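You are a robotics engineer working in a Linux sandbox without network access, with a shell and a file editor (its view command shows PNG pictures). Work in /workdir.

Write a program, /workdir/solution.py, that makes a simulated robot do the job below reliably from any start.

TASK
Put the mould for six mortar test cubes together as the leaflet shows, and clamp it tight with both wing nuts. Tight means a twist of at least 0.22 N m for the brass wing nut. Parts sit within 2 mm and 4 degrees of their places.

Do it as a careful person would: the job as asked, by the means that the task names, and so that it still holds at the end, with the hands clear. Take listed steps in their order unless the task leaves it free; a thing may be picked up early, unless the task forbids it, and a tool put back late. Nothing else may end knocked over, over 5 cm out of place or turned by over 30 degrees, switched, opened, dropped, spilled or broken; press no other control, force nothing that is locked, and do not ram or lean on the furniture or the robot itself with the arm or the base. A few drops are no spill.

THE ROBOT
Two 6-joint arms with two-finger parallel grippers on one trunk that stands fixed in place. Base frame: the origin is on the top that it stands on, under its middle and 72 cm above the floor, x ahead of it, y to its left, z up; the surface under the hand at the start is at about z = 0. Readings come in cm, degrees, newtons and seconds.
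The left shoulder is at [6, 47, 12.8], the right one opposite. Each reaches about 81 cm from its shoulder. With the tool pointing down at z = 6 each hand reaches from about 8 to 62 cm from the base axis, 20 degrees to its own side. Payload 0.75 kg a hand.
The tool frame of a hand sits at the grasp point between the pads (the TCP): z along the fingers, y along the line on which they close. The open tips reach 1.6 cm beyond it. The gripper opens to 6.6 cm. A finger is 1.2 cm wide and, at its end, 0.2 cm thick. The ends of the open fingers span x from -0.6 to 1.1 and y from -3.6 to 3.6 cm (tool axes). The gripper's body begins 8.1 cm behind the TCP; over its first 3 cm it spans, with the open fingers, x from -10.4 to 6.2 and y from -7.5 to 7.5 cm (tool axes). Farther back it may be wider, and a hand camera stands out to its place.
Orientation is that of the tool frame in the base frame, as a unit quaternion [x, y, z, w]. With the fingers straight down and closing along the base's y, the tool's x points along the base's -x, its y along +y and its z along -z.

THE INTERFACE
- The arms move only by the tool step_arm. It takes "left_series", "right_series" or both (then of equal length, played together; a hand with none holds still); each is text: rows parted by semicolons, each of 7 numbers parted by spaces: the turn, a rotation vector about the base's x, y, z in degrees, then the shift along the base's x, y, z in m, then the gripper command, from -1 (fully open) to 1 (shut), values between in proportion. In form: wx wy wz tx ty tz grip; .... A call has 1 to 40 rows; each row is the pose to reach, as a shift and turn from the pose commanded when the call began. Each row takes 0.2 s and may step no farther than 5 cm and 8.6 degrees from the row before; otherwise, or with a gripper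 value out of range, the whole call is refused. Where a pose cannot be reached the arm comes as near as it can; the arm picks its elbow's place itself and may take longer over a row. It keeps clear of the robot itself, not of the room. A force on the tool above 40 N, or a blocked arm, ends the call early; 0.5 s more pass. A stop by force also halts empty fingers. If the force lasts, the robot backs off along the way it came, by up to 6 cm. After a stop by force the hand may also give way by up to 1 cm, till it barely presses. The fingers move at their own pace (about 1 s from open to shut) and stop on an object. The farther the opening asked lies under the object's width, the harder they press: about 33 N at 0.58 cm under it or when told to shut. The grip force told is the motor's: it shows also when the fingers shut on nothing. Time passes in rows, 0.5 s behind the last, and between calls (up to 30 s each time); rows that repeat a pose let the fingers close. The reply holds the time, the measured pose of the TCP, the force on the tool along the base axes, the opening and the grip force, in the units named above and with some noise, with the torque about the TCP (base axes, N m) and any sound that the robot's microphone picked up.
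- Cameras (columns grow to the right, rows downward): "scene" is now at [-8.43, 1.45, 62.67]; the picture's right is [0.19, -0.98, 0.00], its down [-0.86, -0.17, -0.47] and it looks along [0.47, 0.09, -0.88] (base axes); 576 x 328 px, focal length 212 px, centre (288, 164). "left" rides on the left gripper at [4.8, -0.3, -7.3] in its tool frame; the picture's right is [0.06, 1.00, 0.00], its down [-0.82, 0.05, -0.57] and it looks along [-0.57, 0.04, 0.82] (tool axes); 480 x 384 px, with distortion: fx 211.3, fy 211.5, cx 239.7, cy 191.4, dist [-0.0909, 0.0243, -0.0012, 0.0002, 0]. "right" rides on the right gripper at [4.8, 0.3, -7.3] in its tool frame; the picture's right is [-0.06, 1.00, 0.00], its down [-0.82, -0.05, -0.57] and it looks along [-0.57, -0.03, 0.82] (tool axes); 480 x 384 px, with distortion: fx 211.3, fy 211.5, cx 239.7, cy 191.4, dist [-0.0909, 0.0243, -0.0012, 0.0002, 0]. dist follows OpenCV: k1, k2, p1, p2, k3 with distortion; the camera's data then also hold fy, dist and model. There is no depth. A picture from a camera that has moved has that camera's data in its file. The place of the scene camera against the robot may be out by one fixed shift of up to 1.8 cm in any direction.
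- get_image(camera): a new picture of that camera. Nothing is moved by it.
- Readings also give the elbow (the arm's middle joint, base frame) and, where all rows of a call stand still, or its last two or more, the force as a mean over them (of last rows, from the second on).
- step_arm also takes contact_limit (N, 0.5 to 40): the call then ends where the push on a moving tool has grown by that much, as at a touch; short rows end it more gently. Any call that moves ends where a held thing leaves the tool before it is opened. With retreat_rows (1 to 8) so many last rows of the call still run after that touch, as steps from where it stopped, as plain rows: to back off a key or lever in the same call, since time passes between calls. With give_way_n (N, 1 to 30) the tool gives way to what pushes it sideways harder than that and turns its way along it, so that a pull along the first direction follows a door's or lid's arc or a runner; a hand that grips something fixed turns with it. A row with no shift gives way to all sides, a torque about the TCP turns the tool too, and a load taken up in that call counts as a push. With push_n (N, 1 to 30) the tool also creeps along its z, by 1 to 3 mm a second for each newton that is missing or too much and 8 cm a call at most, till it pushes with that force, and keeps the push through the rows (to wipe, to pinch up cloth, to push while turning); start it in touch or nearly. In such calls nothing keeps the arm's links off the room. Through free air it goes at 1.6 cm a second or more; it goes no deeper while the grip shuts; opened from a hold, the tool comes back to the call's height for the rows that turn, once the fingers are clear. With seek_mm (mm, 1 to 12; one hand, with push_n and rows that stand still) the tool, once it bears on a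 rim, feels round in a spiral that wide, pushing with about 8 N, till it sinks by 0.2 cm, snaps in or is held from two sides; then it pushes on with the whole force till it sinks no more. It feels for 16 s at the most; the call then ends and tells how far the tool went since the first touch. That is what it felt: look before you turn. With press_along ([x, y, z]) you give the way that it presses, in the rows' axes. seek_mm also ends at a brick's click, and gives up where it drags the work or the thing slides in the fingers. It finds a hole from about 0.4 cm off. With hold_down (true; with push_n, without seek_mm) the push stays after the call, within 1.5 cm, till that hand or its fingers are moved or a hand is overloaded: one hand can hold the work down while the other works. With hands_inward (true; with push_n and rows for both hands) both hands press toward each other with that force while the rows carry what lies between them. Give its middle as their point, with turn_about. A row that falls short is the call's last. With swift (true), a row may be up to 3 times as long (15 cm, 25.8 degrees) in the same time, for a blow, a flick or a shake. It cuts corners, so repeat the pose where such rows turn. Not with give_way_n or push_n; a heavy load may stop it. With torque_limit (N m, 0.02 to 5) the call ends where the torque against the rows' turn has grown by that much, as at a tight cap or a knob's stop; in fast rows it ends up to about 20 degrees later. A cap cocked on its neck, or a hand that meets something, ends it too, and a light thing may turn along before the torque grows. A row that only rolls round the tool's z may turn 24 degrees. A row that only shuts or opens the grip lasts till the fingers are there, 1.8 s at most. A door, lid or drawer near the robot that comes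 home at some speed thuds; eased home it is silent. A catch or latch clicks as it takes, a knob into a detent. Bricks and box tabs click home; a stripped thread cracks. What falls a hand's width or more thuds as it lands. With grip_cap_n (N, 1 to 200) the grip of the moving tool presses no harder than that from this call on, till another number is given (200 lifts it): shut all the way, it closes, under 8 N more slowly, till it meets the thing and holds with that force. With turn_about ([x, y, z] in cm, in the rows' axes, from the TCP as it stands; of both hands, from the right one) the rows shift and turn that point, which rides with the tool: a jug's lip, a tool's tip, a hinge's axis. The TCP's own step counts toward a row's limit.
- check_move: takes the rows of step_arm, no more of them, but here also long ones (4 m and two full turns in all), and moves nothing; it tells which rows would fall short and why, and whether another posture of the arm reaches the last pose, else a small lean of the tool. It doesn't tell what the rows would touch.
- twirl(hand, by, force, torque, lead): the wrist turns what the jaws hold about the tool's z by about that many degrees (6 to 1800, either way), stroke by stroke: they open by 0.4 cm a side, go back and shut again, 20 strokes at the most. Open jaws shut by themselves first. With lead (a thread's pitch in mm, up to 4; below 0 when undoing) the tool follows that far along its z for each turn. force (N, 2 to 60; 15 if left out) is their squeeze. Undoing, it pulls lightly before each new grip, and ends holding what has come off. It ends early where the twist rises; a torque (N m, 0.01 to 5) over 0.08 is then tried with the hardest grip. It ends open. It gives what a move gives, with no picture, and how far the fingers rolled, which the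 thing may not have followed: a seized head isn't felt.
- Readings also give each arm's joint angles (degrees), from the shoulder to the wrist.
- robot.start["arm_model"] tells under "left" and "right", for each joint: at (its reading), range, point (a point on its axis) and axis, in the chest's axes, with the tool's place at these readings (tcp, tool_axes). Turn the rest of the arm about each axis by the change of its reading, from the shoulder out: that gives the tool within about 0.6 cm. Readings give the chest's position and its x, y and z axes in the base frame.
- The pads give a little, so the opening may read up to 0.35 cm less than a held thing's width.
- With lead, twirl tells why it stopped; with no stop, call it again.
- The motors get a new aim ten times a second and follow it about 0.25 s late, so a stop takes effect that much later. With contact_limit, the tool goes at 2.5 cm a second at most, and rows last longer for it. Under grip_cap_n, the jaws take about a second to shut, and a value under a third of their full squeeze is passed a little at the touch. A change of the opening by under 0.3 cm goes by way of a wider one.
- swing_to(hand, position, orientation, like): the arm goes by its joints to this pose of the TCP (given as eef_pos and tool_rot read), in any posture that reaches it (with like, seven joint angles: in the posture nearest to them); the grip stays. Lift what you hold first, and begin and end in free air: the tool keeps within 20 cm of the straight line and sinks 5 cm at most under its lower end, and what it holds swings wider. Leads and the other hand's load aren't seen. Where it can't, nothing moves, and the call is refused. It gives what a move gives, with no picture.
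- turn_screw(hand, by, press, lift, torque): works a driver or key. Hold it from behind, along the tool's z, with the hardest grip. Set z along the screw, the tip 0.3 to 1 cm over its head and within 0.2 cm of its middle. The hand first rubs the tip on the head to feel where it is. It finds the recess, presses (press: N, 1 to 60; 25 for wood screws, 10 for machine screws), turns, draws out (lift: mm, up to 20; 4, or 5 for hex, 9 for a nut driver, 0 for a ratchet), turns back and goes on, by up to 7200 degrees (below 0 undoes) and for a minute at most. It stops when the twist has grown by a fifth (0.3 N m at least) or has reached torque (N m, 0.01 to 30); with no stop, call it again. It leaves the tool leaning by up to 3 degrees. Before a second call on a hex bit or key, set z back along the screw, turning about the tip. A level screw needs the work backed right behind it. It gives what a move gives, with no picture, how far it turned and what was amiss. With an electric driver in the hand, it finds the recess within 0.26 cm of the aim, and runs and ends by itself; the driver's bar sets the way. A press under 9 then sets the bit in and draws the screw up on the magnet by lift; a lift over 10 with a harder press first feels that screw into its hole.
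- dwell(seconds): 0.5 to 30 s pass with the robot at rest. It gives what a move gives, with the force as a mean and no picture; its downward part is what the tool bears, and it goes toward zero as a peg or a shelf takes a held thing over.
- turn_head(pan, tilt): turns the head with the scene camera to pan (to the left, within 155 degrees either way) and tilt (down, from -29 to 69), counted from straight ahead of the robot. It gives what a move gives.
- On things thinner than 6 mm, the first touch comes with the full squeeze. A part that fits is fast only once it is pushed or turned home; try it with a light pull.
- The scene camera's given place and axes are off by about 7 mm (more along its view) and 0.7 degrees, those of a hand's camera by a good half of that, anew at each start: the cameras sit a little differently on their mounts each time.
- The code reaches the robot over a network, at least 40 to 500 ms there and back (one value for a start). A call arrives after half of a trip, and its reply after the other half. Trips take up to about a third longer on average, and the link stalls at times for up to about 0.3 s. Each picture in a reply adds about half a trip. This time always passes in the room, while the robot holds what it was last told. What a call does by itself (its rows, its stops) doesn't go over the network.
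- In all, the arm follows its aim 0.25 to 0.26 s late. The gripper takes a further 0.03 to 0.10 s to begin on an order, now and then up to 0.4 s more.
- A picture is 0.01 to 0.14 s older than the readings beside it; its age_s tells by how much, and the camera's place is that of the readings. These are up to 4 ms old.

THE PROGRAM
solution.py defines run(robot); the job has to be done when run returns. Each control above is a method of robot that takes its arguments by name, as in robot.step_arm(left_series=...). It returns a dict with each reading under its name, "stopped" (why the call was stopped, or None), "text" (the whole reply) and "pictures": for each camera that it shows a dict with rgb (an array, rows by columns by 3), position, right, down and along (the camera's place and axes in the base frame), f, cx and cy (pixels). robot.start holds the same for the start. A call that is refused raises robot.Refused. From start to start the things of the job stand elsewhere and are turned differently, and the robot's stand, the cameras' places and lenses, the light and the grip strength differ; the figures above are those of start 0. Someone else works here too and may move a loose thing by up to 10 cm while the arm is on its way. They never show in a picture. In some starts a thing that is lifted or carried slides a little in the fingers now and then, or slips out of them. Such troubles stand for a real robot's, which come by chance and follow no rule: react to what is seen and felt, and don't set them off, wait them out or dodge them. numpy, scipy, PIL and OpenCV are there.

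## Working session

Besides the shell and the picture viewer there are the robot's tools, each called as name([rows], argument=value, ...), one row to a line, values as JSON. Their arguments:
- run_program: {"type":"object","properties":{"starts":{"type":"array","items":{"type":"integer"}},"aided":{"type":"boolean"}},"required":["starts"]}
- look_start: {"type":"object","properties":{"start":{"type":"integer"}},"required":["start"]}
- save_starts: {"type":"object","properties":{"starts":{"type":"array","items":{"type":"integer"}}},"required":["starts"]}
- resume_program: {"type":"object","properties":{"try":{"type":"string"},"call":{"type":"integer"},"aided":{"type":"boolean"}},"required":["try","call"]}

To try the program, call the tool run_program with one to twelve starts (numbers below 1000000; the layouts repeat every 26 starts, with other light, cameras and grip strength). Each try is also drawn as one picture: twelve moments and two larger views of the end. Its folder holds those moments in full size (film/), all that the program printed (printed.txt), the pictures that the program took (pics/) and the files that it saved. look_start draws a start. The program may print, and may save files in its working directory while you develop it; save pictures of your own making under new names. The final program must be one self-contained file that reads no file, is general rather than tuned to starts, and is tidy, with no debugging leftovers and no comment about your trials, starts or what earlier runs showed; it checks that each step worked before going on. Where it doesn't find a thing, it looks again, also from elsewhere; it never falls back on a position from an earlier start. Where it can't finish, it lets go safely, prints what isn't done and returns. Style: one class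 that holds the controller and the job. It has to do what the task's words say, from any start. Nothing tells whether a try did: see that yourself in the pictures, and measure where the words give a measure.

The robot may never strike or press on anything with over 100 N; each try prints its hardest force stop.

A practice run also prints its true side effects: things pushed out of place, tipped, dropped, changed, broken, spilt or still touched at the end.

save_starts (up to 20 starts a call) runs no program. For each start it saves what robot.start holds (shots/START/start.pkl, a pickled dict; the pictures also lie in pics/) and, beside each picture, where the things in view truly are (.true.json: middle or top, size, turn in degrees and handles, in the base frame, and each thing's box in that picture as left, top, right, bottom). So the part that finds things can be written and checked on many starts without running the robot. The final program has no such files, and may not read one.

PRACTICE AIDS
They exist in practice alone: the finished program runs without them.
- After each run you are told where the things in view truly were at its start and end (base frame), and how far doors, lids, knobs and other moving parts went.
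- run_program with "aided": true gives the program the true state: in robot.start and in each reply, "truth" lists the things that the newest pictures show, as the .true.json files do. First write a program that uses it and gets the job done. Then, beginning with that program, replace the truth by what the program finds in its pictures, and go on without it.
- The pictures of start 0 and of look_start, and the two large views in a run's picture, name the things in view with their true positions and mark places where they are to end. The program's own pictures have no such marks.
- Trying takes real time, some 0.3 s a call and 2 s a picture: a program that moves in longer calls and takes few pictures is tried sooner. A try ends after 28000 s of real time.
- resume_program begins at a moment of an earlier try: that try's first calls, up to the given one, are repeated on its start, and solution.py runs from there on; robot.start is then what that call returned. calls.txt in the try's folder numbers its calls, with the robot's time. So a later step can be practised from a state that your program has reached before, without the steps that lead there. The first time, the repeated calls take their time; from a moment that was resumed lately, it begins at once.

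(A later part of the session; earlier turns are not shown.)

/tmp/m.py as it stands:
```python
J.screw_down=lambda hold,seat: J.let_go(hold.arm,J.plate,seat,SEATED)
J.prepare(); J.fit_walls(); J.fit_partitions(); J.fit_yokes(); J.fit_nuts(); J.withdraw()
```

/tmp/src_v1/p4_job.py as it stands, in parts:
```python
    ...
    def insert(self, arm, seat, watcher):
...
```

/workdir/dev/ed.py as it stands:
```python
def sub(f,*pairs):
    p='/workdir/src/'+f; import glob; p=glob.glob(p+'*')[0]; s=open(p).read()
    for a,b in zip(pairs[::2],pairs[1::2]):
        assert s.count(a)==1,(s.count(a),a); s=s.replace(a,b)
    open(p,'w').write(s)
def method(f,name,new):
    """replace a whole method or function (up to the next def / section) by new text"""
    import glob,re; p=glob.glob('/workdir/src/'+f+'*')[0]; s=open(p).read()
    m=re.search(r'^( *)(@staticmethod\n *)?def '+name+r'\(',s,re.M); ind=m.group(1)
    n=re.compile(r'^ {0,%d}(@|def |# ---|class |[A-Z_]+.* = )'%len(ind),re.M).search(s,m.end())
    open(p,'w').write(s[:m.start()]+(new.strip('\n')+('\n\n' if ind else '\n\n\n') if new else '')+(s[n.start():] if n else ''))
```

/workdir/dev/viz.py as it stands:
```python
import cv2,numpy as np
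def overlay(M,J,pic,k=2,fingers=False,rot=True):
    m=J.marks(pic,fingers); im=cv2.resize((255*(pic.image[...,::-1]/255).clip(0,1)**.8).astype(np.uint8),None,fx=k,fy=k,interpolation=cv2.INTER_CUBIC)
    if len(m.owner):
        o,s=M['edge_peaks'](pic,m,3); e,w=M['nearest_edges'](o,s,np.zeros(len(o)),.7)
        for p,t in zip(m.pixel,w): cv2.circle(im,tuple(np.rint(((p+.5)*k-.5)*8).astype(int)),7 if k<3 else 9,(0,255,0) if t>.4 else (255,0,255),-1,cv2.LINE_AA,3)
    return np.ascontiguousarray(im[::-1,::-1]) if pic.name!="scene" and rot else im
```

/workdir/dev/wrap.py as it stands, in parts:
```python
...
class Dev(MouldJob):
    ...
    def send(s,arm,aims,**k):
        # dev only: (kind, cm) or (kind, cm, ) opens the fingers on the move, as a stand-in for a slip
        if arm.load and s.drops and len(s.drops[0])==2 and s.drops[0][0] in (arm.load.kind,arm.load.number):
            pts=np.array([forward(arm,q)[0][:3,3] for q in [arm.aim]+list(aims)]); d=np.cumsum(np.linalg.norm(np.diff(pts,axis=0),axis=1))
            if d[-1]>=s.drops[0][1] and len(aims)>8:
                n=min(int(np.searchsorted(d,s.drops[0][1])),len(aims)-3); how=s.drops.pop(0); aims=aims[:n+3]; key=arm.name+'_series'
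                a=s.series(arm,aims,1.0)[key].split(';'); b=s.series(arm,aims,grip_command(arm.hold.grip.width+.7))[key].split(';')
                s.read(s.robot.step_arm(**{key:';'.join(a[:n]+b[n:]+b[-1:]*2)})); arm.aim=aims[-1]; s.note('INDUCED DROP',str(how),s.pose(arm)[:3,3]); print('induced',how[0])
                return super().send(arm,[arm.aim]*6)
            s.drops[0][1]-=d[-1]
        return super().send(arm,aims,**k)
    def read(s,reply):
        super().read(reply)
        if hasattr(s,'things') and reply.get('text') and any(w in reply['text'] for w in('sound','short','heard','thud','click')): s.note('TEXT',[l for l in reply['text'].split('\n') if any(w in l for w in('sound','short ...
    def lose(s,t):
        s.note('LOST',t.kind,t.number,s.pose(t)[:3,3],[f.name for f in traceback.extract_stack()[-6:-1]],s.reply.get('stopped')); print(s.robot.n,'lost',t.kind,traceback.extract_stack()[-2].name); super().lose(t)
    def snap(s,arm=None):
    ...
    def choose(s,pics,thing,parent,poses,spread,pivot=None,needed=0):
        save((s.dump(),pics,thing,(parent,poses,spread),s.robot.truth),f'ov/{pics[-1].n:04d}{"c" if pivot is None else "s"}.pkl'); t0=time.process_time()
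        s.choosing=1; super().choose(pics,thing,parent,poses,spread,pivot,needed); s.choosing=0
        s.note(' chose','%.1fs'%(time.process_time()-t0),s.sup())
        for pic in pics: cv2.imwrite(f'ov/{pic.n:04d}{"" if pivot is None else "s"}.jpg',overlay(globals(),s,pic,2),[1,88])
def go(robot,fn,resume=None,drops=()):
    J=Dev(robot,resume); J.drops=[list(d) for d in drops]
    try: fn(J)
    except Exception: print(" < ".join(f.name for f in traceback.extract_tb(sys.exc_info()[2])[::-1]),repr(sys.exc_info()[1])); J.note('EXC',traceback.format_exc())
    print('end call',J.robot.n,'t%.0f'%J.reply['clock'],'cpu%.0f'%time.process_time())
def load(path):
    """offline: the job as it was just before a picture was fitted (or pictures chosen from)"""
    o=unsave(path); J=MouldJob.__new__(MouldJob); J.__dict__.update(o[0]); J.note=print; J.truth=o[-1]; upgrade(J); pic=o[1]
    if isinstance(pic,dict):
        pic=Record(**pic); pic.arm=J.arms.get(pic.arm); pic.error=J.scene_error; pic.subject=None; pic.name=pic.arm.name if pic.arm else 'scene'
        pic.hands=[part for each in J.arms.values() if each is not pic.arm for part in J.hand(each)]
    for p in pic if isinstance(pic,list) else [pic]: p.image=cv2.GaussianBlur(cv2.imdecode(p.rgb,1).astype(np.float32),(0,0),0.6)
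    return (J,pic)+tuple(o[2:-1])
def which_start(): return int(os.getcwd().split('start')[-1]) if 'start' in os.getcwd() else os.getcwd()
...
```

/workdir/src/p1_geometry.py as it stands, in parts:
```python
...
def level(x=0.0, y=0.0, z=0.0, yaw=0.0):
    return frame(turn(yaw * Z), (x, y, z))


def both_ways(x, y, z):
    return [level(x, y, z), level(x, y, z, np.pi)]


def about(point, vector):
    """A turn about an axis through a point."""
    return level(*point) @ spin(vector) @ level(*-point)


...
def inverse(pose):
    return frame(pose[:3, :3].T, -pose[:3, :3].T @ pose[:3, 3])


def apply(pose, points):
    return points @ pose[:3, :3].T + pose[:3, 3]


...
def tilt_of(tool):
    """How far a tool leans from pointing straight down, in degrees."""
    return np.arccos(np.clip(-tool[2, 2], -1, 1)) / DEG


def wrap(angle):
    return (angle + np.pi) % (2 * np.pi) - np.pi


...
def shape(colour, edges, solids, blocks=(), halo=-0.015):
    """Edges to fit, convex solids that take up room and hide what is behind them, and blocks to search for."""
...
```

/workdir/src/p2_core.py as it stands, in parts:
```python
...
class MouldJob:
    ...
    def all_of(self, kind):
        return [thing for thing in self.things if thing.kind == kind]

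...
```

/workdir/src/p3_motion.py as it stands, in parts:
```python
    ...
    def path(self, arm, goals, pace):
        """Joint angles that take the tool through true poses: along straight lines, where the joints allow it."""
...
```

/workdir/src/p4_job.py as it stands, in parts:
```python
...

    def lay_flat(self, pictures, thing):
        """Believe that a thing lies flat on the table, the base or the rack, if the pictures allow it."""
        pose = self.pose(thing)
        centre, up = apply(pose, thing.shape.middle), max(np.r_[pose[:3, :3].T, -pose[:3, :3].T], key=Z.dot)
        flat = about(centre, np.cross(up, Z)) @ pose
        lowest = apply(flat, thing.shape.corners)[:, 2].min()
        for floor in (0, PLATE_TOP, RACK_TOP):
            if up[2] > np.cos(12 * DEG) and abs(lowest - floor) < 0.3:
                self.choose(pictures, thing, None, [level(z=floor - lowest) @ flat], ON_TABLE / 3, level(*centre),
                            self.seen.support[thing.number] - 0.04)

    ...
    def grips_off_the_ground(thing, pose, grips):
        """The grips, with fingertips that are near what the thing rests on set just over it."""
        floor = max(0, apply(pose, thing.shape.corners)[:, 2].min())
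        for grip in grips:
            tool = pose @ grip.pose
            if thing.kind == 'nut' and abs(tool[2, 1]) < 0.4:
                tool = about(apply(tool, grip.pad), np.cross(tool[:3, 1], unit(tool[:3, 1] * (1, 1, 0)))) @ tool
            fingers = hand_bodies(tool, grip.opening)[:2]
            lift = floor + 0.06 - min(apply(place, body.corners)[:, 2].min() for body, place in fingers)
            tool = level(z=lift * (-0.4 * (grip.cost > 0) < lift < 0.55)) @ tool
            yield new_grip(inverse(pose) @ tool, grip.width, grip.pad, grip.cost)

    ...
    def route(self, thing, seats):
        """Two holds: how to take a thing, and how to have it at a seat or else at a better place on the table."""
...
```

View /workdir/pics/b.png

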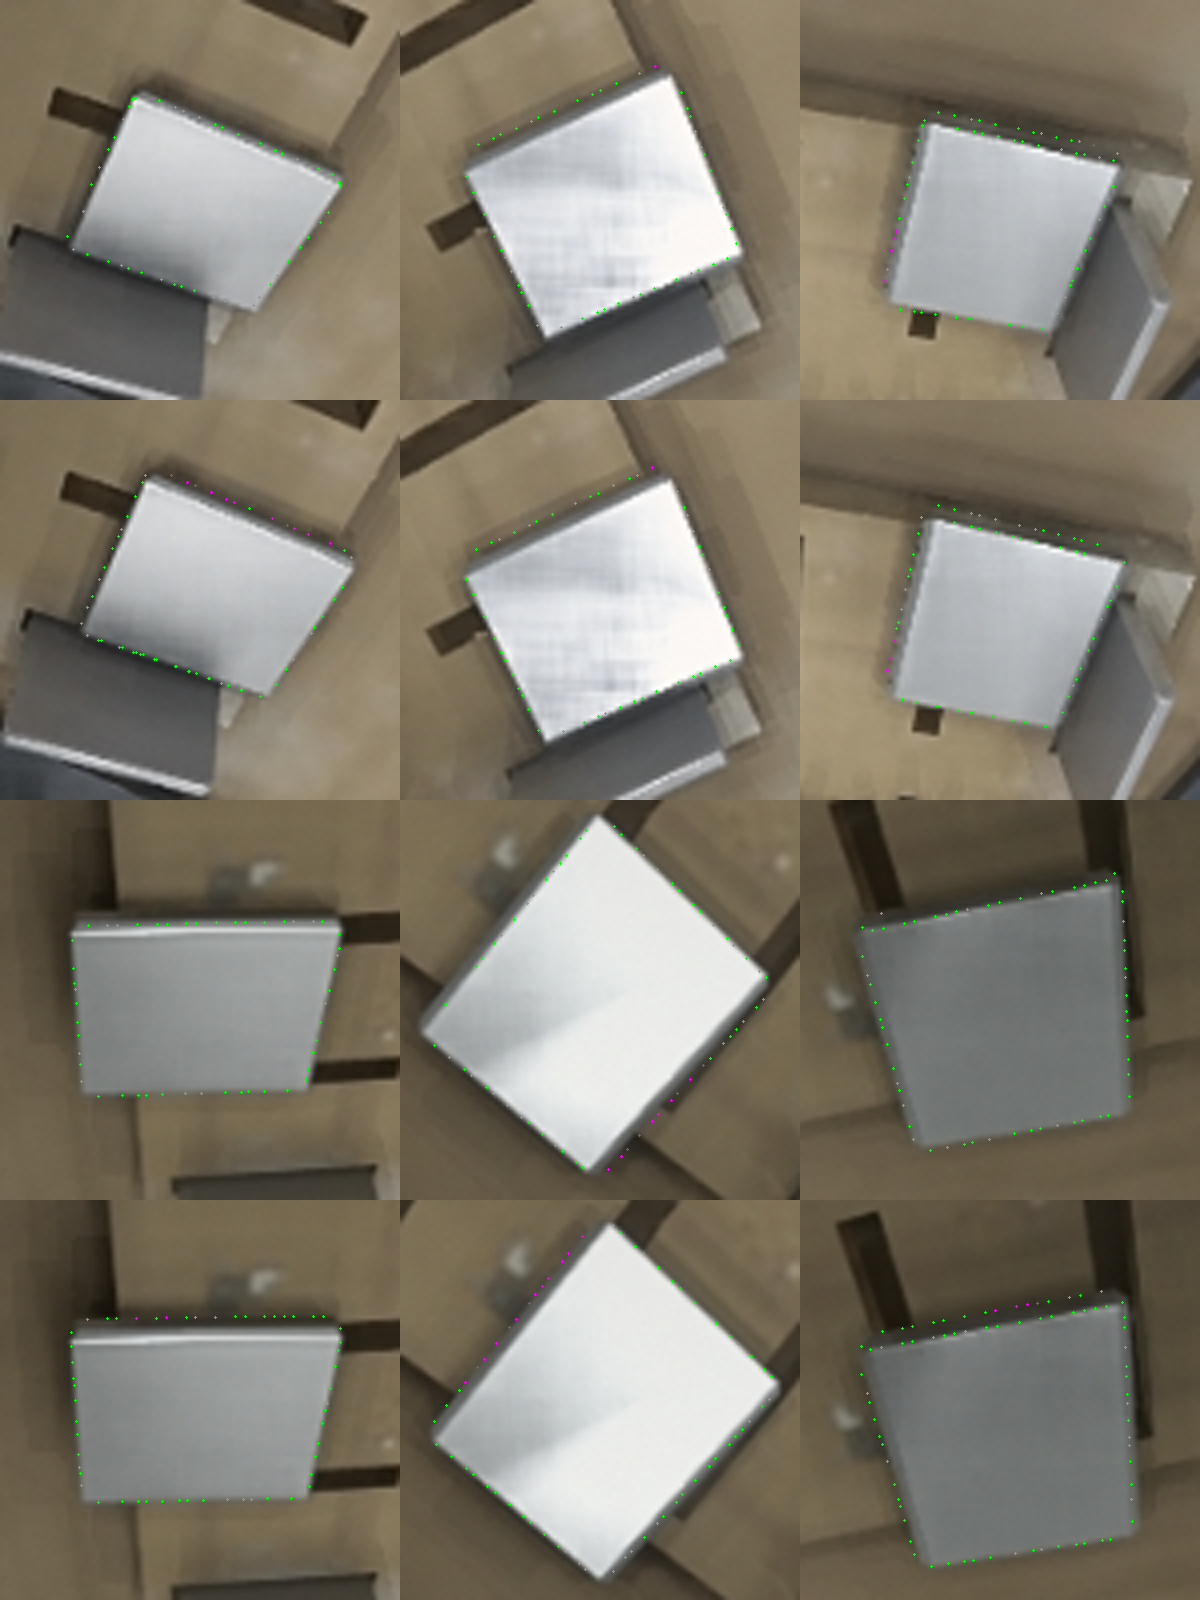

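```bash
cd /workdir; cat > /tmp/e.py <<'EOF'
from ed import *
method('p4','lay_flat','''
    def floor_under(self, point):
        """The height of the table, the base or the rack, whichever is under a point."""
        tops = zip(self.all_of('plate') + self.all_of('rack'), (PLATE_TOP, RACK_TOP))
        return max((top for thing, top in tops
                    if (np.abs(apply(inverse(self.pose(thing)), point)) < thing.shape.half)[:2].all()), default=0)

    def lay_flat(self, pictures, thing):
        """Believe that a thing lies flat on what is under it, if it seems to do so very nearly."""
        pose, corners = self.pose(thing), thing.shape.corners
        centre, up = apply(pose, thing.shape.middle), max(np.r_[pose[:3, :3].T, -pose[:3, :3].T], key=Z.dot)
        flat = about(centre, np.cross(up, Z)) @ pose
        flat = level(z=self.floor_under(centre) - apply(flat, corners)[:, 2].min()) @ flat
        if np.abs(apply(flat, corners) - apply(pose, corners)).max() < min(0.45, thing.shape.half.max() / 6):
            needed = self.seen.support[thing.number] - 0.1
            self.choose(pictures, thing, None, [flat], ON_TABLE / 3, level(*centre), needed)
''')
sub('p4','''    @staticmethod
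    def grips_off_the_ground(thing, pose, grips):''','''    def grips_off_the_ground(self, thing, pose, grips):''',
"floor = max(0, apply(pose, thing.shape.corners)[:, 2].min())","floor = max(self.floor_under(apply(pose, thing.shape.middle)), apply(pose, thing.shape.corners)[:, 2].min())")
EOF
PYTHONPATH=dev python3 /tmp/e.py; cat > /tmp/t.py <<'EOF'
import sys,re; sys.path.insert(0,'/workdir/dev')
from wrap import *
L=[('029_start117',236),('029_start113',349),('028_start31',87),('027_start34',451),('027_start37',153),('028_start14',158),('028_start19',155),('028_start19',191)]
for d,n in L[int(sys.argv[1])::2]:
    J,pics,thing,a=load(f'/workdir/runs/{d}/ov/{n:04d}c.pkl'); J.note=lambda *a:None; J.clear_of_base=lambda *a:True
    J.choose(pics,thing,*a); s=J.seen.support[thing.number]; p=J.pose(thing); c=apply(p,thing.shape.middle)
    J.lay_flat(pics,thing); q=J.pose(thing); tl=lambda p:np.degrees(np.arccos(np.abs(p[2,:3]).max().clip(0,1)))
    r=''
    if thing.kind=='partition':
        J.free_spots=lambda *a:iter(())
        r=J.route(thing,[s for y in GROOVES[2:] for s in both_ways(WALL_X/2,y,PLATE_TOP)]); r=r and [(h.arm.name,round(tilt_of(h.pose@h.grip.pose)),h.grip.width,h.margin) for h in r]
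    print(d,n,thing.kind,'| %.2f z%.2f t%.1f -> %.2f z%.2f t%.1f'%(s,c[2],tl(p),J.seen.support[thing.number],apply(q,thing.shape.middle)[2],tl(q)),r,flush=True)
EOF
(timeout 560 python3 /tmp/t.py 0 > /tmp/o0 & timeout 560 python3 /tmp/t.py 1 > /tmp/o1; wait) 2>&1 | tail; sort /tmp/o0 /tmp/o1
```

```text
027_start34 451 yoke | 0.84 z2.04 t3.1 -> 0.84 z2.04 t3.1 
027_start37 153 partition | 0.78 z3.62 t3.4 -> 0.78 z3.62 t3.4 [('right', 44, np.float64(5.5), -0.05), ('right', 42, np.float64(5.5), 0.2)]
028_start14 158 partition | 0.88 z1.26 t29.4 -> 0.88 z1.26 t29.4 [('right', 24, np.float64(5.5), -0.05), ('left', 0, np.float64(0.6), 0.2)]
028_start19 155 partition | 0.72 z3.73 t39.6 -> 0.72 z3.73 t39.6 [('right', 35, np.float64(5.5), -0.05), ('left', 0, np.float64(0.6), 0.2)]
028_start19 191 partition | 0.77 z3.86 t40.7 -> 0.77 z3.86 t40.7 [('right', 20, np.float64(5.5), 0.2), ('right', 21, np.float64(5.5), 0.2)]
028_start31 87 outer wall | 0.86 z0.77 t0.9 -> 0.80 z0.60 t0.0 
029_start113 349 partition | 0.84 z1.79 t4.5 -> 0.79 z1.90 t0.0 [('right', 45, np.float64(5.5), -0.05), ('right', 45, np.float64(5.5), 0.2)]
029_start117 236 partition | 0.84 z1.87 t6.2 -> 0.79 z1.90 t0.0 [('right', 45, np.float64(5.5), -0.05), ('right', 45, np.float64(5.5), 0.2)]
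```

```bash
cd /workdir; python3 - <<'EOF'
s=open('/workdir/dev/wrap.py').read()
s=s.replace("""        if arm.load and s.drops and len(s.drops[0])==2 and""","""        if arm.load and s.drops: s.drops.sort(key=lambda d:d[0]!=arm.load.number) if isinstance(s.drops[0][0],int) else None
        if arm.load and s.drops and len(s.drops[0])==2 and""")
s=s.replace("; print('induced',how[0])","").replace("print(s.robot.n,'lost',t.kind,traceback.extract_stack()[-2].name);","(print(s.robot.n,'lost',t.kind[:4],traceback.extract_stack()[-2].name,end='; ') if traceback.extract_stack()[-2].name!='send' else print('drop',end='; '));")
open('/workdir/dev/wrap.py','w').write(s)
EOF
cat > solution.py <<'EOF'
import sys; sys.path.insert(0,'/workdir/dev')
from wrap import *
def job(J):
    J.fit_yokes=J.fit_nuts=lambda:None
    J.run()
def run(robot):
    r=np.random.default_rng(which_start())
    go(robot,job,drops=[(n,float(r.choice([3,3,4,4,5,6,8,11,15,22]))) for n in range(2,10)])
EOF
timeout 400 python3 dev/mock.py '[13]' "$(cat /tmp/m.py)" 2>&1 | tail -3
```

```text
13 | c312 | k6 | t1060 | cpu22 | l0 l0 l0 r0 r0 r0 r15 r0 r0 r0 r15 r0 r10>38,2 l0 l0 l0>36,0 r0
```

run_program(starts=[209,211,215,218,222,225,227,232], aided=true)

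```text
start 209: the program ran to its end; ended at 3405 s after 1029 calls; force stops 1, the hardest at 40 N; side effects: none; picture: runs/030_start209/film.png
truly, at the start (base frame, cm): mould base middle [20.7, -1.4, 4.1], turned -90.0 degrees; outer mould wall middle [24.0, 27.5, 2.5], turned -90.0 degrees; outer mould wall middle [39.0, 18.4, 2.5], turned -97.0 degrees; middle mould wall middle [27.9, 32.7, 2.5], turned -89.0 degrees; mould partition middle [19.2, -18.7, 2.9], turned -90.0 degrees; mould partition middle [19.2, -22.9, 2.9], turned -90.0 degrees; mould partition middle [19.2, -27.1, 2.9], turned -90.0 degrees; mould partition middle [19.2, -31.3, 2.9], turned -90.0 degrees; mould partition middle [27.8, -18.7, 2.9], turned -90.0 degrees; mould partition middle [27.8, -22.9, 2.9], turned -90.0 degrees; mould partition middle [27.8, -27.1, 2.9], turned -90.0 degrees; mould partition middle [27.8, -31.3, 2.9], turned -90.0 degrees; mould yoke middle [21.1, -36.4, 0.9], turned -94.0 degrees; mould yoke middle [25.2, -47.5, 0.9], turned -101.0 degrees; brass wing nut middle [10.4, 20.7, 1.2], turned -127.0 degrees; brass wing nut middle [4.6, 19.2, 1.2], turned -126.0 degrees
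truly, at the end (base frame, cm): mould base middle [20.7, -1.4, 4.1], turned -90.0 degrees; outer mould wall middle [14.5, -1.4, 3.5], turned -90.0 degrees; outer mould wall middle [26.9, -1.3, 3.5], turned 90.0 degrees; middle mould wall middle [20.7, -1.4, 3.5], turned -90.0 degrees; mould partition middle [23.7, 7.1, 3.5], turned -89.0 degrees; mould partition middle [23.8, -4.1, 3.5], turned 91.0 degrees; mould partition middle [23.9, -9.7, 3.5], turned -89.0 degrees; mould partition middle [23.8, 1.5, 3.5], turned -89.0 degrees; mould partition middle [27.7, -18.7, 2.9], turned -90.0 degrees; mould partition middle [17.5, 1.4, 3.5], turned -90.0 degrees; mould partition middle [17.6, -4.2, 3.5], turned -90.0 degrees; mould partition middle [17.6, -9.8, 3.5], turned -90.0 degrees; mould yoke middle [21.1, -36.4, 0.9], turned -94.0 degrees; mould yoke middle [25.2, -47.5, 0.9], turned -101.0 degrees; brass wing nut middle [10.4, 20.7, 1.2], turned -127.0 degrees; brass wing nut middle [4.6, 19.2, 1.2], turned -126.0 degrees
drop; 179 lost part take; 209 lost part take; drop; drop; drop; drop; 497 lost part take; drop; drop; drop; 714 lost part take; 733 lost part take; 753 lost part take; 773 lost part take; drop; 888 lost part make_room; 910 lost part take; 925 lost part make_room; 944 lost part take; 972 lost part take; 992 lost part take; 1012 lost part take; 1027 lost part make_room; Stopped, as no partition gets into its place, after many attempts. Not done: the partitions, the yokes, the wing nuts.
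end call 1029 t3405 cpu1646

start 211: the program ran to its end; ended at 1715 s after 729 calls; force stops 0; side effects: none; picture: runs/030_start211/film.png
truly, at the start (base frame, cm): mould base middle [26.0, -0.3, 4.1], turned -81.0 degrees; outer mould wall middle [21.9, 30.3, 2.5], turned -92.0 degrees; outer mould wall middle [37.4, 28.4, 2.5], turned -88.0 degrees; middle mould wall middle [31.0, 33.8, 2.5], turned -107.0 degrees; mould partition middle [19.2, -18.7, 2.9], turned -90.0 degrees; mould partition middle [19.2, -22.9, 2.9], turned -90.0 degrees; mould partition middle [19.2, -27.1, 2.9], turned -90.0 degrees; mould partition middle [19.2, -31.3, 2.9], turned -90.0 degrees; mould partition middle [27.8, -18.7, 2.9], turned -90.0 degrees; mould partition middle [27.8, -22.9, 2.9], turned -90.0 degrees; mould partition middle [27.8, -27.1, 2.9], turned -90.0 degrees; mould partition middle [27.8, -31.3, 2.9], turned -90.0 degrees; mould yoke middle [20.7, -38.1, 0.9], turned -94.0 degrees; mould yoke middle [37.5, -44.0, 0.9], turned -80.0 degrees; brass wing nut middle [10.4, 8.6, 1.2], turned -56.0 degrees; brass wing nut middle [6.7, 20.5, 1.2], turned -82.0 degrees
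truly, at the end (base frame, cm): mould base middle [26.0, -0.3, 4.1], turned -81.0 degrees; outer mould wall middle [19.9, -1.2, 3.5], turned -81.0 degrees; outer mould wall middle [32.2, 0.8, 3.5], turned 99.0 degrees; middle mould wall middle [26.0, -0.2, 3.5], turned -81.0 degrees; mould partition middle [27.8, 8.6, 3.5], turned -81.0 degrees; mould partition middle [28.6, 3.0, 3.5], turned -81.0 degrees; mould partition middle [29.6, -2.5, 3.5], turned -81.0 degrees; mould partition middle [30.5, -8.0, 3.5], turned -81.0 degrees; mould partition middle [21.6, 7.6, 3.5], turned -81.0 degrees; mould partition middle [23.5, -3.5, 3.5], turned 100.0 degrees; mould partition middle [24.4, -9.0, 3.5], turned -81.0 degrees; mould partition middle [22.5, 2.0, 3.5], turned -81.0 degrees; mould yoke middle [20.7, -38.1, 0.9], turned -94.0 degrees; mould yoke middle [37.5, -44.0, 0.9], turned -80.0 degrees; brass wing nut middle [10.4, 8.6, 1.2], turned -56.0 degrees; brass wing nut middle [6.7, 20.5, 1.2], turned -82.0 degrees
drop; drop; drop; drop; drop; drop; drop; drop; drop; drop; The mould is put together and both wing nuts are tight.
end call 729 t1714 cpu463

start 215: the program ran to its end; ended at 2066 s after 649 calls; force stops 0; side effects: none; picture: runs/030_start215/film.png
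truly, at the start (base frame, cm): mould base middle [31.4, -0.3, 4.1], turned -96.0 degrees; outer mould wall middle [28.9, 30.4, 2.5], turned -87.0 degrees; outer mould wall middle [41.6, 29.7, 2.5], turned -86.0 degrees; middle mould wall middle [49.3, 27.7, 2.5], turned -78.0 degrees; mould partition middle [24.2, -18.7, 2.9], turned -90.0 degrees; mould partition middle [24.2, -22.9, 2.9], turned -90.0 degrees; mould partition middle [24.2, -27.1, 2.9], turned -90.0 degrees; mould partition middle [24.2, -31.3, 2.9], turned -90.0 degrees; mould partition middle [32.8, -18.7, 2.9], turned -90.0 degrees; mould partition middle [32.8, -22.9, 2.9], turned -90.0 degrees; mould partition middle [32.8, -27.1, 2.9], turned -90.0 degrees; mould partition middle [32.8, -31.3, 2.9], turned -90.0 degrees; mould yoke middle [32.3, -38.1, 0.9], turned -91.0 degrees; mould yoke middle [37.9, -44.0, 0.9], turned -90.0 degrees; brass wing nut middle [18.4, 14.6, 1.2], turned -113.0 degrees; brass wing nut middle [14.7, 20.6, 1.2], turned -52.0 degrees
truly, at the end (base frame, cm): mould base middle [31.4, -0.3, 4.1], turned -96.0 degrees; outer mould wall middle [37.6, -1.0, 3.5], turned 83.0 degrees; outer mould wall middle [25.3, 0.3, 3.5], turned -96.0 degrees; middle mould wall middle [31.4, -0.4, 3.5], turned -96.0 degrees; mould partition middle [24.2, -18.7, 2.9], turned -90.0 degrees; mould partition middle [24.2, -22.9, 2.9], turned -90.0 degrees; mould partition middle [24.2, -27.1, 2.9], turned -90.0 degrees; mould partition middle [25.0, -28.7, 4.1], turned -91.0 degrees; mould partition middle [32.8, -18.7, 2.9], turned -90.0 degrees; mould partition middle [32.8, -22.9, 2.9], turned -90.0 degrees; mould partition middle [32.8, -27.1, 2.9], turned -90.0 degrees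; mould partition middle [32.8, -31.3, 2.9], turned -90.0 degrees; mould yoke middle [32.3, -38.1, 0.9], turned -91.0 degrees; mould yoke middle [37.9, -44.0, 0.9], turned -90.0 degrees; brass wing nut middle [18.4, 14.6, 1.2], turned -113.0 degrees; brass wing nut middle [14.7, 20.6, 1.2], turned -52.0 degrees
drop; 167 lost part take; 194 lost part take; 222 lost part take; 248 lost part take; 273 lost part take; 297 lost part take; 321 lost part take; 348 lost part take; 371 lost part take; 394 lost part take; 417 lost part take; 440 lost part take; 463 lost part take; 487 lost part take; 512 lost part take; 535 lost part take; 558 lost part take; 581 lost part take; 605 lost part take; 623 lost part take; 646 lost part take; Stopped, as no partition gets into its place, after many attempts. Not done: the partitions, the yokes, the wing nuts.
end call 649 t2066 cpu991

start 218: the program ran to its end; ended at 1568 s after 708 calls; force stops 0; side effects: none; picture: runs/030_start218/film.png
truly, at the start (base frame, cm): mould base middle [30.9, -0.8, 4.1], turned -100.0 degrees; outer mould wall middle [27.4, 33.9, 2.5], turned -82.0 degrees; outer mould wall middle [33.8, 27.5, 2.5], turned -86.0 degrees; middle mould wall middle [46.0, 28.0, 2.5], turned -80.0 degrees; mould partition middle [24.2, -18.7, 2.9], turned -90.0 degrees; mould partition middle [24.2, -22.9, 2.9], turned -90.0 degrees; mould partition middle [24.2, -27.1, 2.9], turned -90.0 degrees; mould partition middle [24.2, -31.3, 2.9], turned -90.0 degrees; mould partition middle [32.8, -18.7, 2.9], turned -90.0 degrees; mould partition middle [32.8, -22.9, 2.9], turned -90.0 degrees; mould partition middle [32.8, -27.1, 2.9], turned -90.0 degrees; mould partition middle [32.8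, -31.3, 2.9], turned -90.0 degrees; mould yoke middle [28.5, -37.4, 0.9], turned -100.0 degrees; mould yoke middle [29.6, -48.1, 0.9], turned -99.0 degrees; brass wing nut middle [16.0, 22.0, 1.2], turned -116.0 degrees; brass wing nut middle [16.1, 15.5, 1.2], turned -85.0 degrees
truly, at the end (base frame, cm): 
drop; drop; drop; drop; drop; drop; drop; drop; The mould is put together and both wing nuts are tight.
end call 708 t1568 cpu390

start 222: the program ran to its end; ended at 2033 s after 848 calls; force stops 0; side effects: none; picture: runs/030_start222/film.png
truly, at the start (base frame, cm): mould base middle [29.5, 1.0, 4.1], turned -91.0 degrees; outer mould wall middle [26.5, 30.5, 2.5], turned -93.0 degrees; outer mould wall middle [34.0, 30.1, 2.5], turned -89.0 degrees; middle mould wall middle [44.7, 29.6, 2.5], turned -69.0 degrees; mould partition middle [24.2, -18.7, 2.9], turned -90.0 degrees; mould partition middle [24.2, -22.9, 2.9], turned -90.0 degrees; mould partition middle [24.2, -27.1, 2.9], turned -90.0 degrees; mould partition middle [24.2, -31.3, 2.9], turned -90.0 degrees; mould partition middle [32.8, -18.7, 2.9], turned -90.0 degrees; mould partition middle [32.8, -22.9, 2.9], turned -90.0 degrees; mould partition middle [32.8, -27.1, 2.9], turned -90.0 degrees; mould partition middle [32.8, -31.3, 2.9], turned -90.0 degrees; mould yoke middle [36.1, -35.9, 0.9], turned -87.0 degrees; mould yoke middle [25.4, -47.1, 0.9], turned -63.0 degrees; brass wing nut middle [18.0, 19.5, 1.2], turned -86.0 degrees; brass wing nut middle [15.7, 27.3, 1.2], turned -104.0 degrees
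truly, at the end (base frame, cm): 
drop; drop; drop; drop; drop; drop; drop; 641 lost part take; drop; 743 lost part make_room; 764 lost part take; The mould is put together and both wing nuts are tight.
end call 848 t2033 cpu559

start 225: the program ran to its end; ended at 2040 s after 841 calls; force stops 4, the hardest at 50 N; side effects: none; picture: runs/030_start225/film.png
truly, at the start (base frame, cm): mould base middle [25.3, 10.2, 4.1], turned -99.0 degrees; outer mould wall middle [28.9, 38.4, 2.5], turned -87.0 degrees; outer mould wall middle [45.6, 29.6, 2.5], turned -76.0 degrees; middle mould wall middle [37.8, 42.9, 2.5], turned -88.0 degrees; mould partition middle [24.2, -8.7, 2.9], turned -90.0 degrees; mould partition middle [24.2, -12.9, 2.9], turned -90.0 degrees; mould partition middle [24.2, -17.1, 2.9], turned -90.0 degrees; mould partition middle [24.2, -21.3, 2.9], turned -90.0 degrees; mould partition middle [32.8, -8.7, 2.9], turned -90.0 degrees; mould partition middle [32.8, -12.9, 2.9], turned -90.0 degrees; mould partition middle [32.8, -17.1, 2.9], turned -90.0 degrees; mould partition middle [32.8, -21.3, 2.9], turned -90.0 degrees; mould yoke middle [27.8, -27.7, 0.9], turned -92.0 degrees; mould yoke middle [33.4, -37.9, 0.9], turned -74.0 degrees; brass wing nut middle [14.5, 31.1, 1.2], turned -70.0 degrees; brass wing nut middle [8.6, 24.2, 1.2], turned -100.0 degrees
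truly, at the end (base frame, cm): mould base middle [25.3, 10.2, 4.1], turned -99.0 degrees; outer mould wall middle [19.2, 11.2, 3.5], turned -99.0 degrees; outer mould wall middle [31.4, 9.2, 3.5], turned 80.0 degrees; middle mould wall middle [25.3, 10.2, 3.5], turned -99.0 degrees; mould partition middle [28.9, 12.4, 3.5], turned -99.0 degrees; mould partition middle [29.6, 18.0, 3.5], turned -99.0 degrees; mould partition middle [27.8, 6.9, 3.5], turned -99.0 degrees; mould partition middle [27.0, 1.4, 3.5], turned -99.0 degrees; mould partition middle [23.6, 19.0, 3.5], turned -99.0 degrees; mould partition middle [22.7, 13.4, 3.5], turned -99.0 degrees; mould partition middle [21.8, 7.9, 3.5], turned 81.0 degrees; mould partition middle [20.9, 2.4, 3.5], turned -99.0 degrees; mould yoke middle [27.8, -27.7, 0.9], turned -92.0 degrees; mould yoke middle [33.4, -37.9, 0.9], turned -74.0 degrees; brass wing nut middle [14.5, 31.1, 1.2], turned -70.0 degrees; brass wing nut middle [8.6, 24.2, 1.2], turned -100.0 degrees
drop; drop; 266 lost part take; drop; drop; 426 lost part take; drop; drop; drop; drop; drop; The mould is put together and both wing nuts are tight.
end call 841 t2040 cpu639

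start 227: the program ran to its end; ended at 2840 s after 911 calls; force stops 0; side effects: none; picture: runs/030_start227/film.png
truly, at the start (base frame, cm): mould base middle [21.1, 3.6, 4.1], turned -82.0 degrees; outer mould wall middle [23.0, 36.8, 2.5], turned -93.0 degrees; outer mould wall middle [40.5, 26.7, 2.5], turned -99.0 degrees; middle mould wall middle [28.6, 36.7, 2.5], turned -98.0 degrees; mould partition middle [19.2, -13.7, 2.9], turned -90.0 degrees; mould partition middle [19.2, -17.9, 2.9], turned -90.0 degrees; mould partition middle [19.2, -22.1, 2.9], turned -90.0 degrees; mould partition middle [19.2, -26.3, 2.9], turned -90.0 degrees; mould partition middle [27.8, -13.7, 2.9], turned -90.0 degrees; mould partition middle [27.8, -17.9, 2.9], turned -90.0 degrees; mould partition middle [27.8, -22.1, 2.9], turned -90.0 degrees; mould partition middle [27.8, -26.3, 2.9], turned -90.0 degrees; mould yoke middle [30.6, -32.1, 0.9], turned -82.0 degrees; mould yoke middle [35.5, -41.7, 0.9], turned -56.0 degrees; brass wing nut middle [11.3, 26.6, 1.2], turned -88.0 degrees; brass wing nut middle [7.0, 19.9, 1.2], turned -69.0 degrees
truly, at the end (base frame, cm): mould base middle [21.1, 3.6, 4.1], turned -82.0 degrees; outer mould wall middle [27.3, 4.5, 3.5], turned 98.0 degrees; outer mould wall middle [15.0, 2.8, 3.5], turned -82.0 degrees; middle mould wall middle [21.1, 3.7, 3.5], turned -82.0 degrees; mould partition middle [23.1, 12.4, 3.5], turned -82.0 degrees; mould partition middle [23.9, 6.9, 3.5], turned -82.0 degrees; mould partition middle [24.6, 1.3, 3.5], turned -82.0 degrees; mould partition middle [25.4, -4.2, 3.5], turned -82.0 degrees; mould partition middle [19.2, -5.1, 3.5], turned -82.0 degrees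; mould partition middle [18.4, 0.5, 3.5], turned 99.0 degrees; mould partition middle [27.8, -22.1, 2.9], turned -90.0 degrees; mould partition middle [27.0, -24.1, 4.1], turned -90.0 degrees; mould yoke middle [30.6, -32.1, 0.9], turned -82.0 degrees; mould yoke middle [35.5, -41.7, 0.9], turned -56.0 degrees; brass wing nut middle [11.3, 26.6, 1.2], turned -88.0 degrees; brass wing nut middle [7.0, 19.9, 1.2], turned -69.0 degrees
drop; drop; drop; drop; drop; 497 lost part take; drop; drop; 706 lost part make_room; 722 lost part make_room; 736 lost part make_room; 749 lost part make_room; drop; 794 lost part make_room; drop; 839 lost part make_room; 852 lost part make_room; 865 lost part make_room; drop; 909 lost part make_room; Stopped, as no partition gets into its place, after many attempts. Not done: the partitions, the yokes, the wing nuts.
end call 911 t2840 cpu1349

start 232: the program ran to its end; ended at 2203 s after 809 calls; force stops 0; side effects: none; picture: runs/030_start232/film.png
truly, at the start (base frame, cm): mould base middle [25.5, 10.6, 4.1], turned -85.0 degrees; outer mould wall middle [26.3, 39.6, 2.5], turned -86.0 degrees; outer mould wall middle [34.7, 39.8, 2.5], turned -90.0 degrees; middle mould wall middle [48.5, 36.3, 2.5], turned -99.0 degrees; mould partition middle [24.2, -8.7, 2.9], turned -90.0 degrees; mould partition middle [24.2, -12.9, 2.9], turned -90.0 degrees; mould partition middle [24.2, -17.1, 2.9], turned -90.0 degrees; mould partition middle [24.2, -21.3, 2.9], turned -90.0 degrees; mould partition middle [32.8, -8.7, 2.9], turned -90.0 degrees; mould partition middle [32.8, -12.9, 2.9], turned -90.0 degrees; mould partition middle [32.8, -17.1, 2.9], turned -90.0 degrees; mould partition middle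 [32.8, -21.3, 2.9], turned -90.0 degrees; mould yoke middle [26.9, -28.0, 0.9], turned -94.0 degrees; mould yoke middle [21.1, -36.1, 0.9], turned -109.0 degrees; brass wing nut middle [19.4, 29.0, 1.2], turned -99.0 degrees; brass wing nut middle [18.6, 40.4, 1.2], turned -120.0 degrees
truly, at the end (base frame, cm): 
drop; drop; drop; 362 lost part take; 383 lost part take; drop; 456 lost part take; drop; drop; drop; drop; The mould is put together and both wing nuts are tight.
end call 809 t2203 cpu549
```

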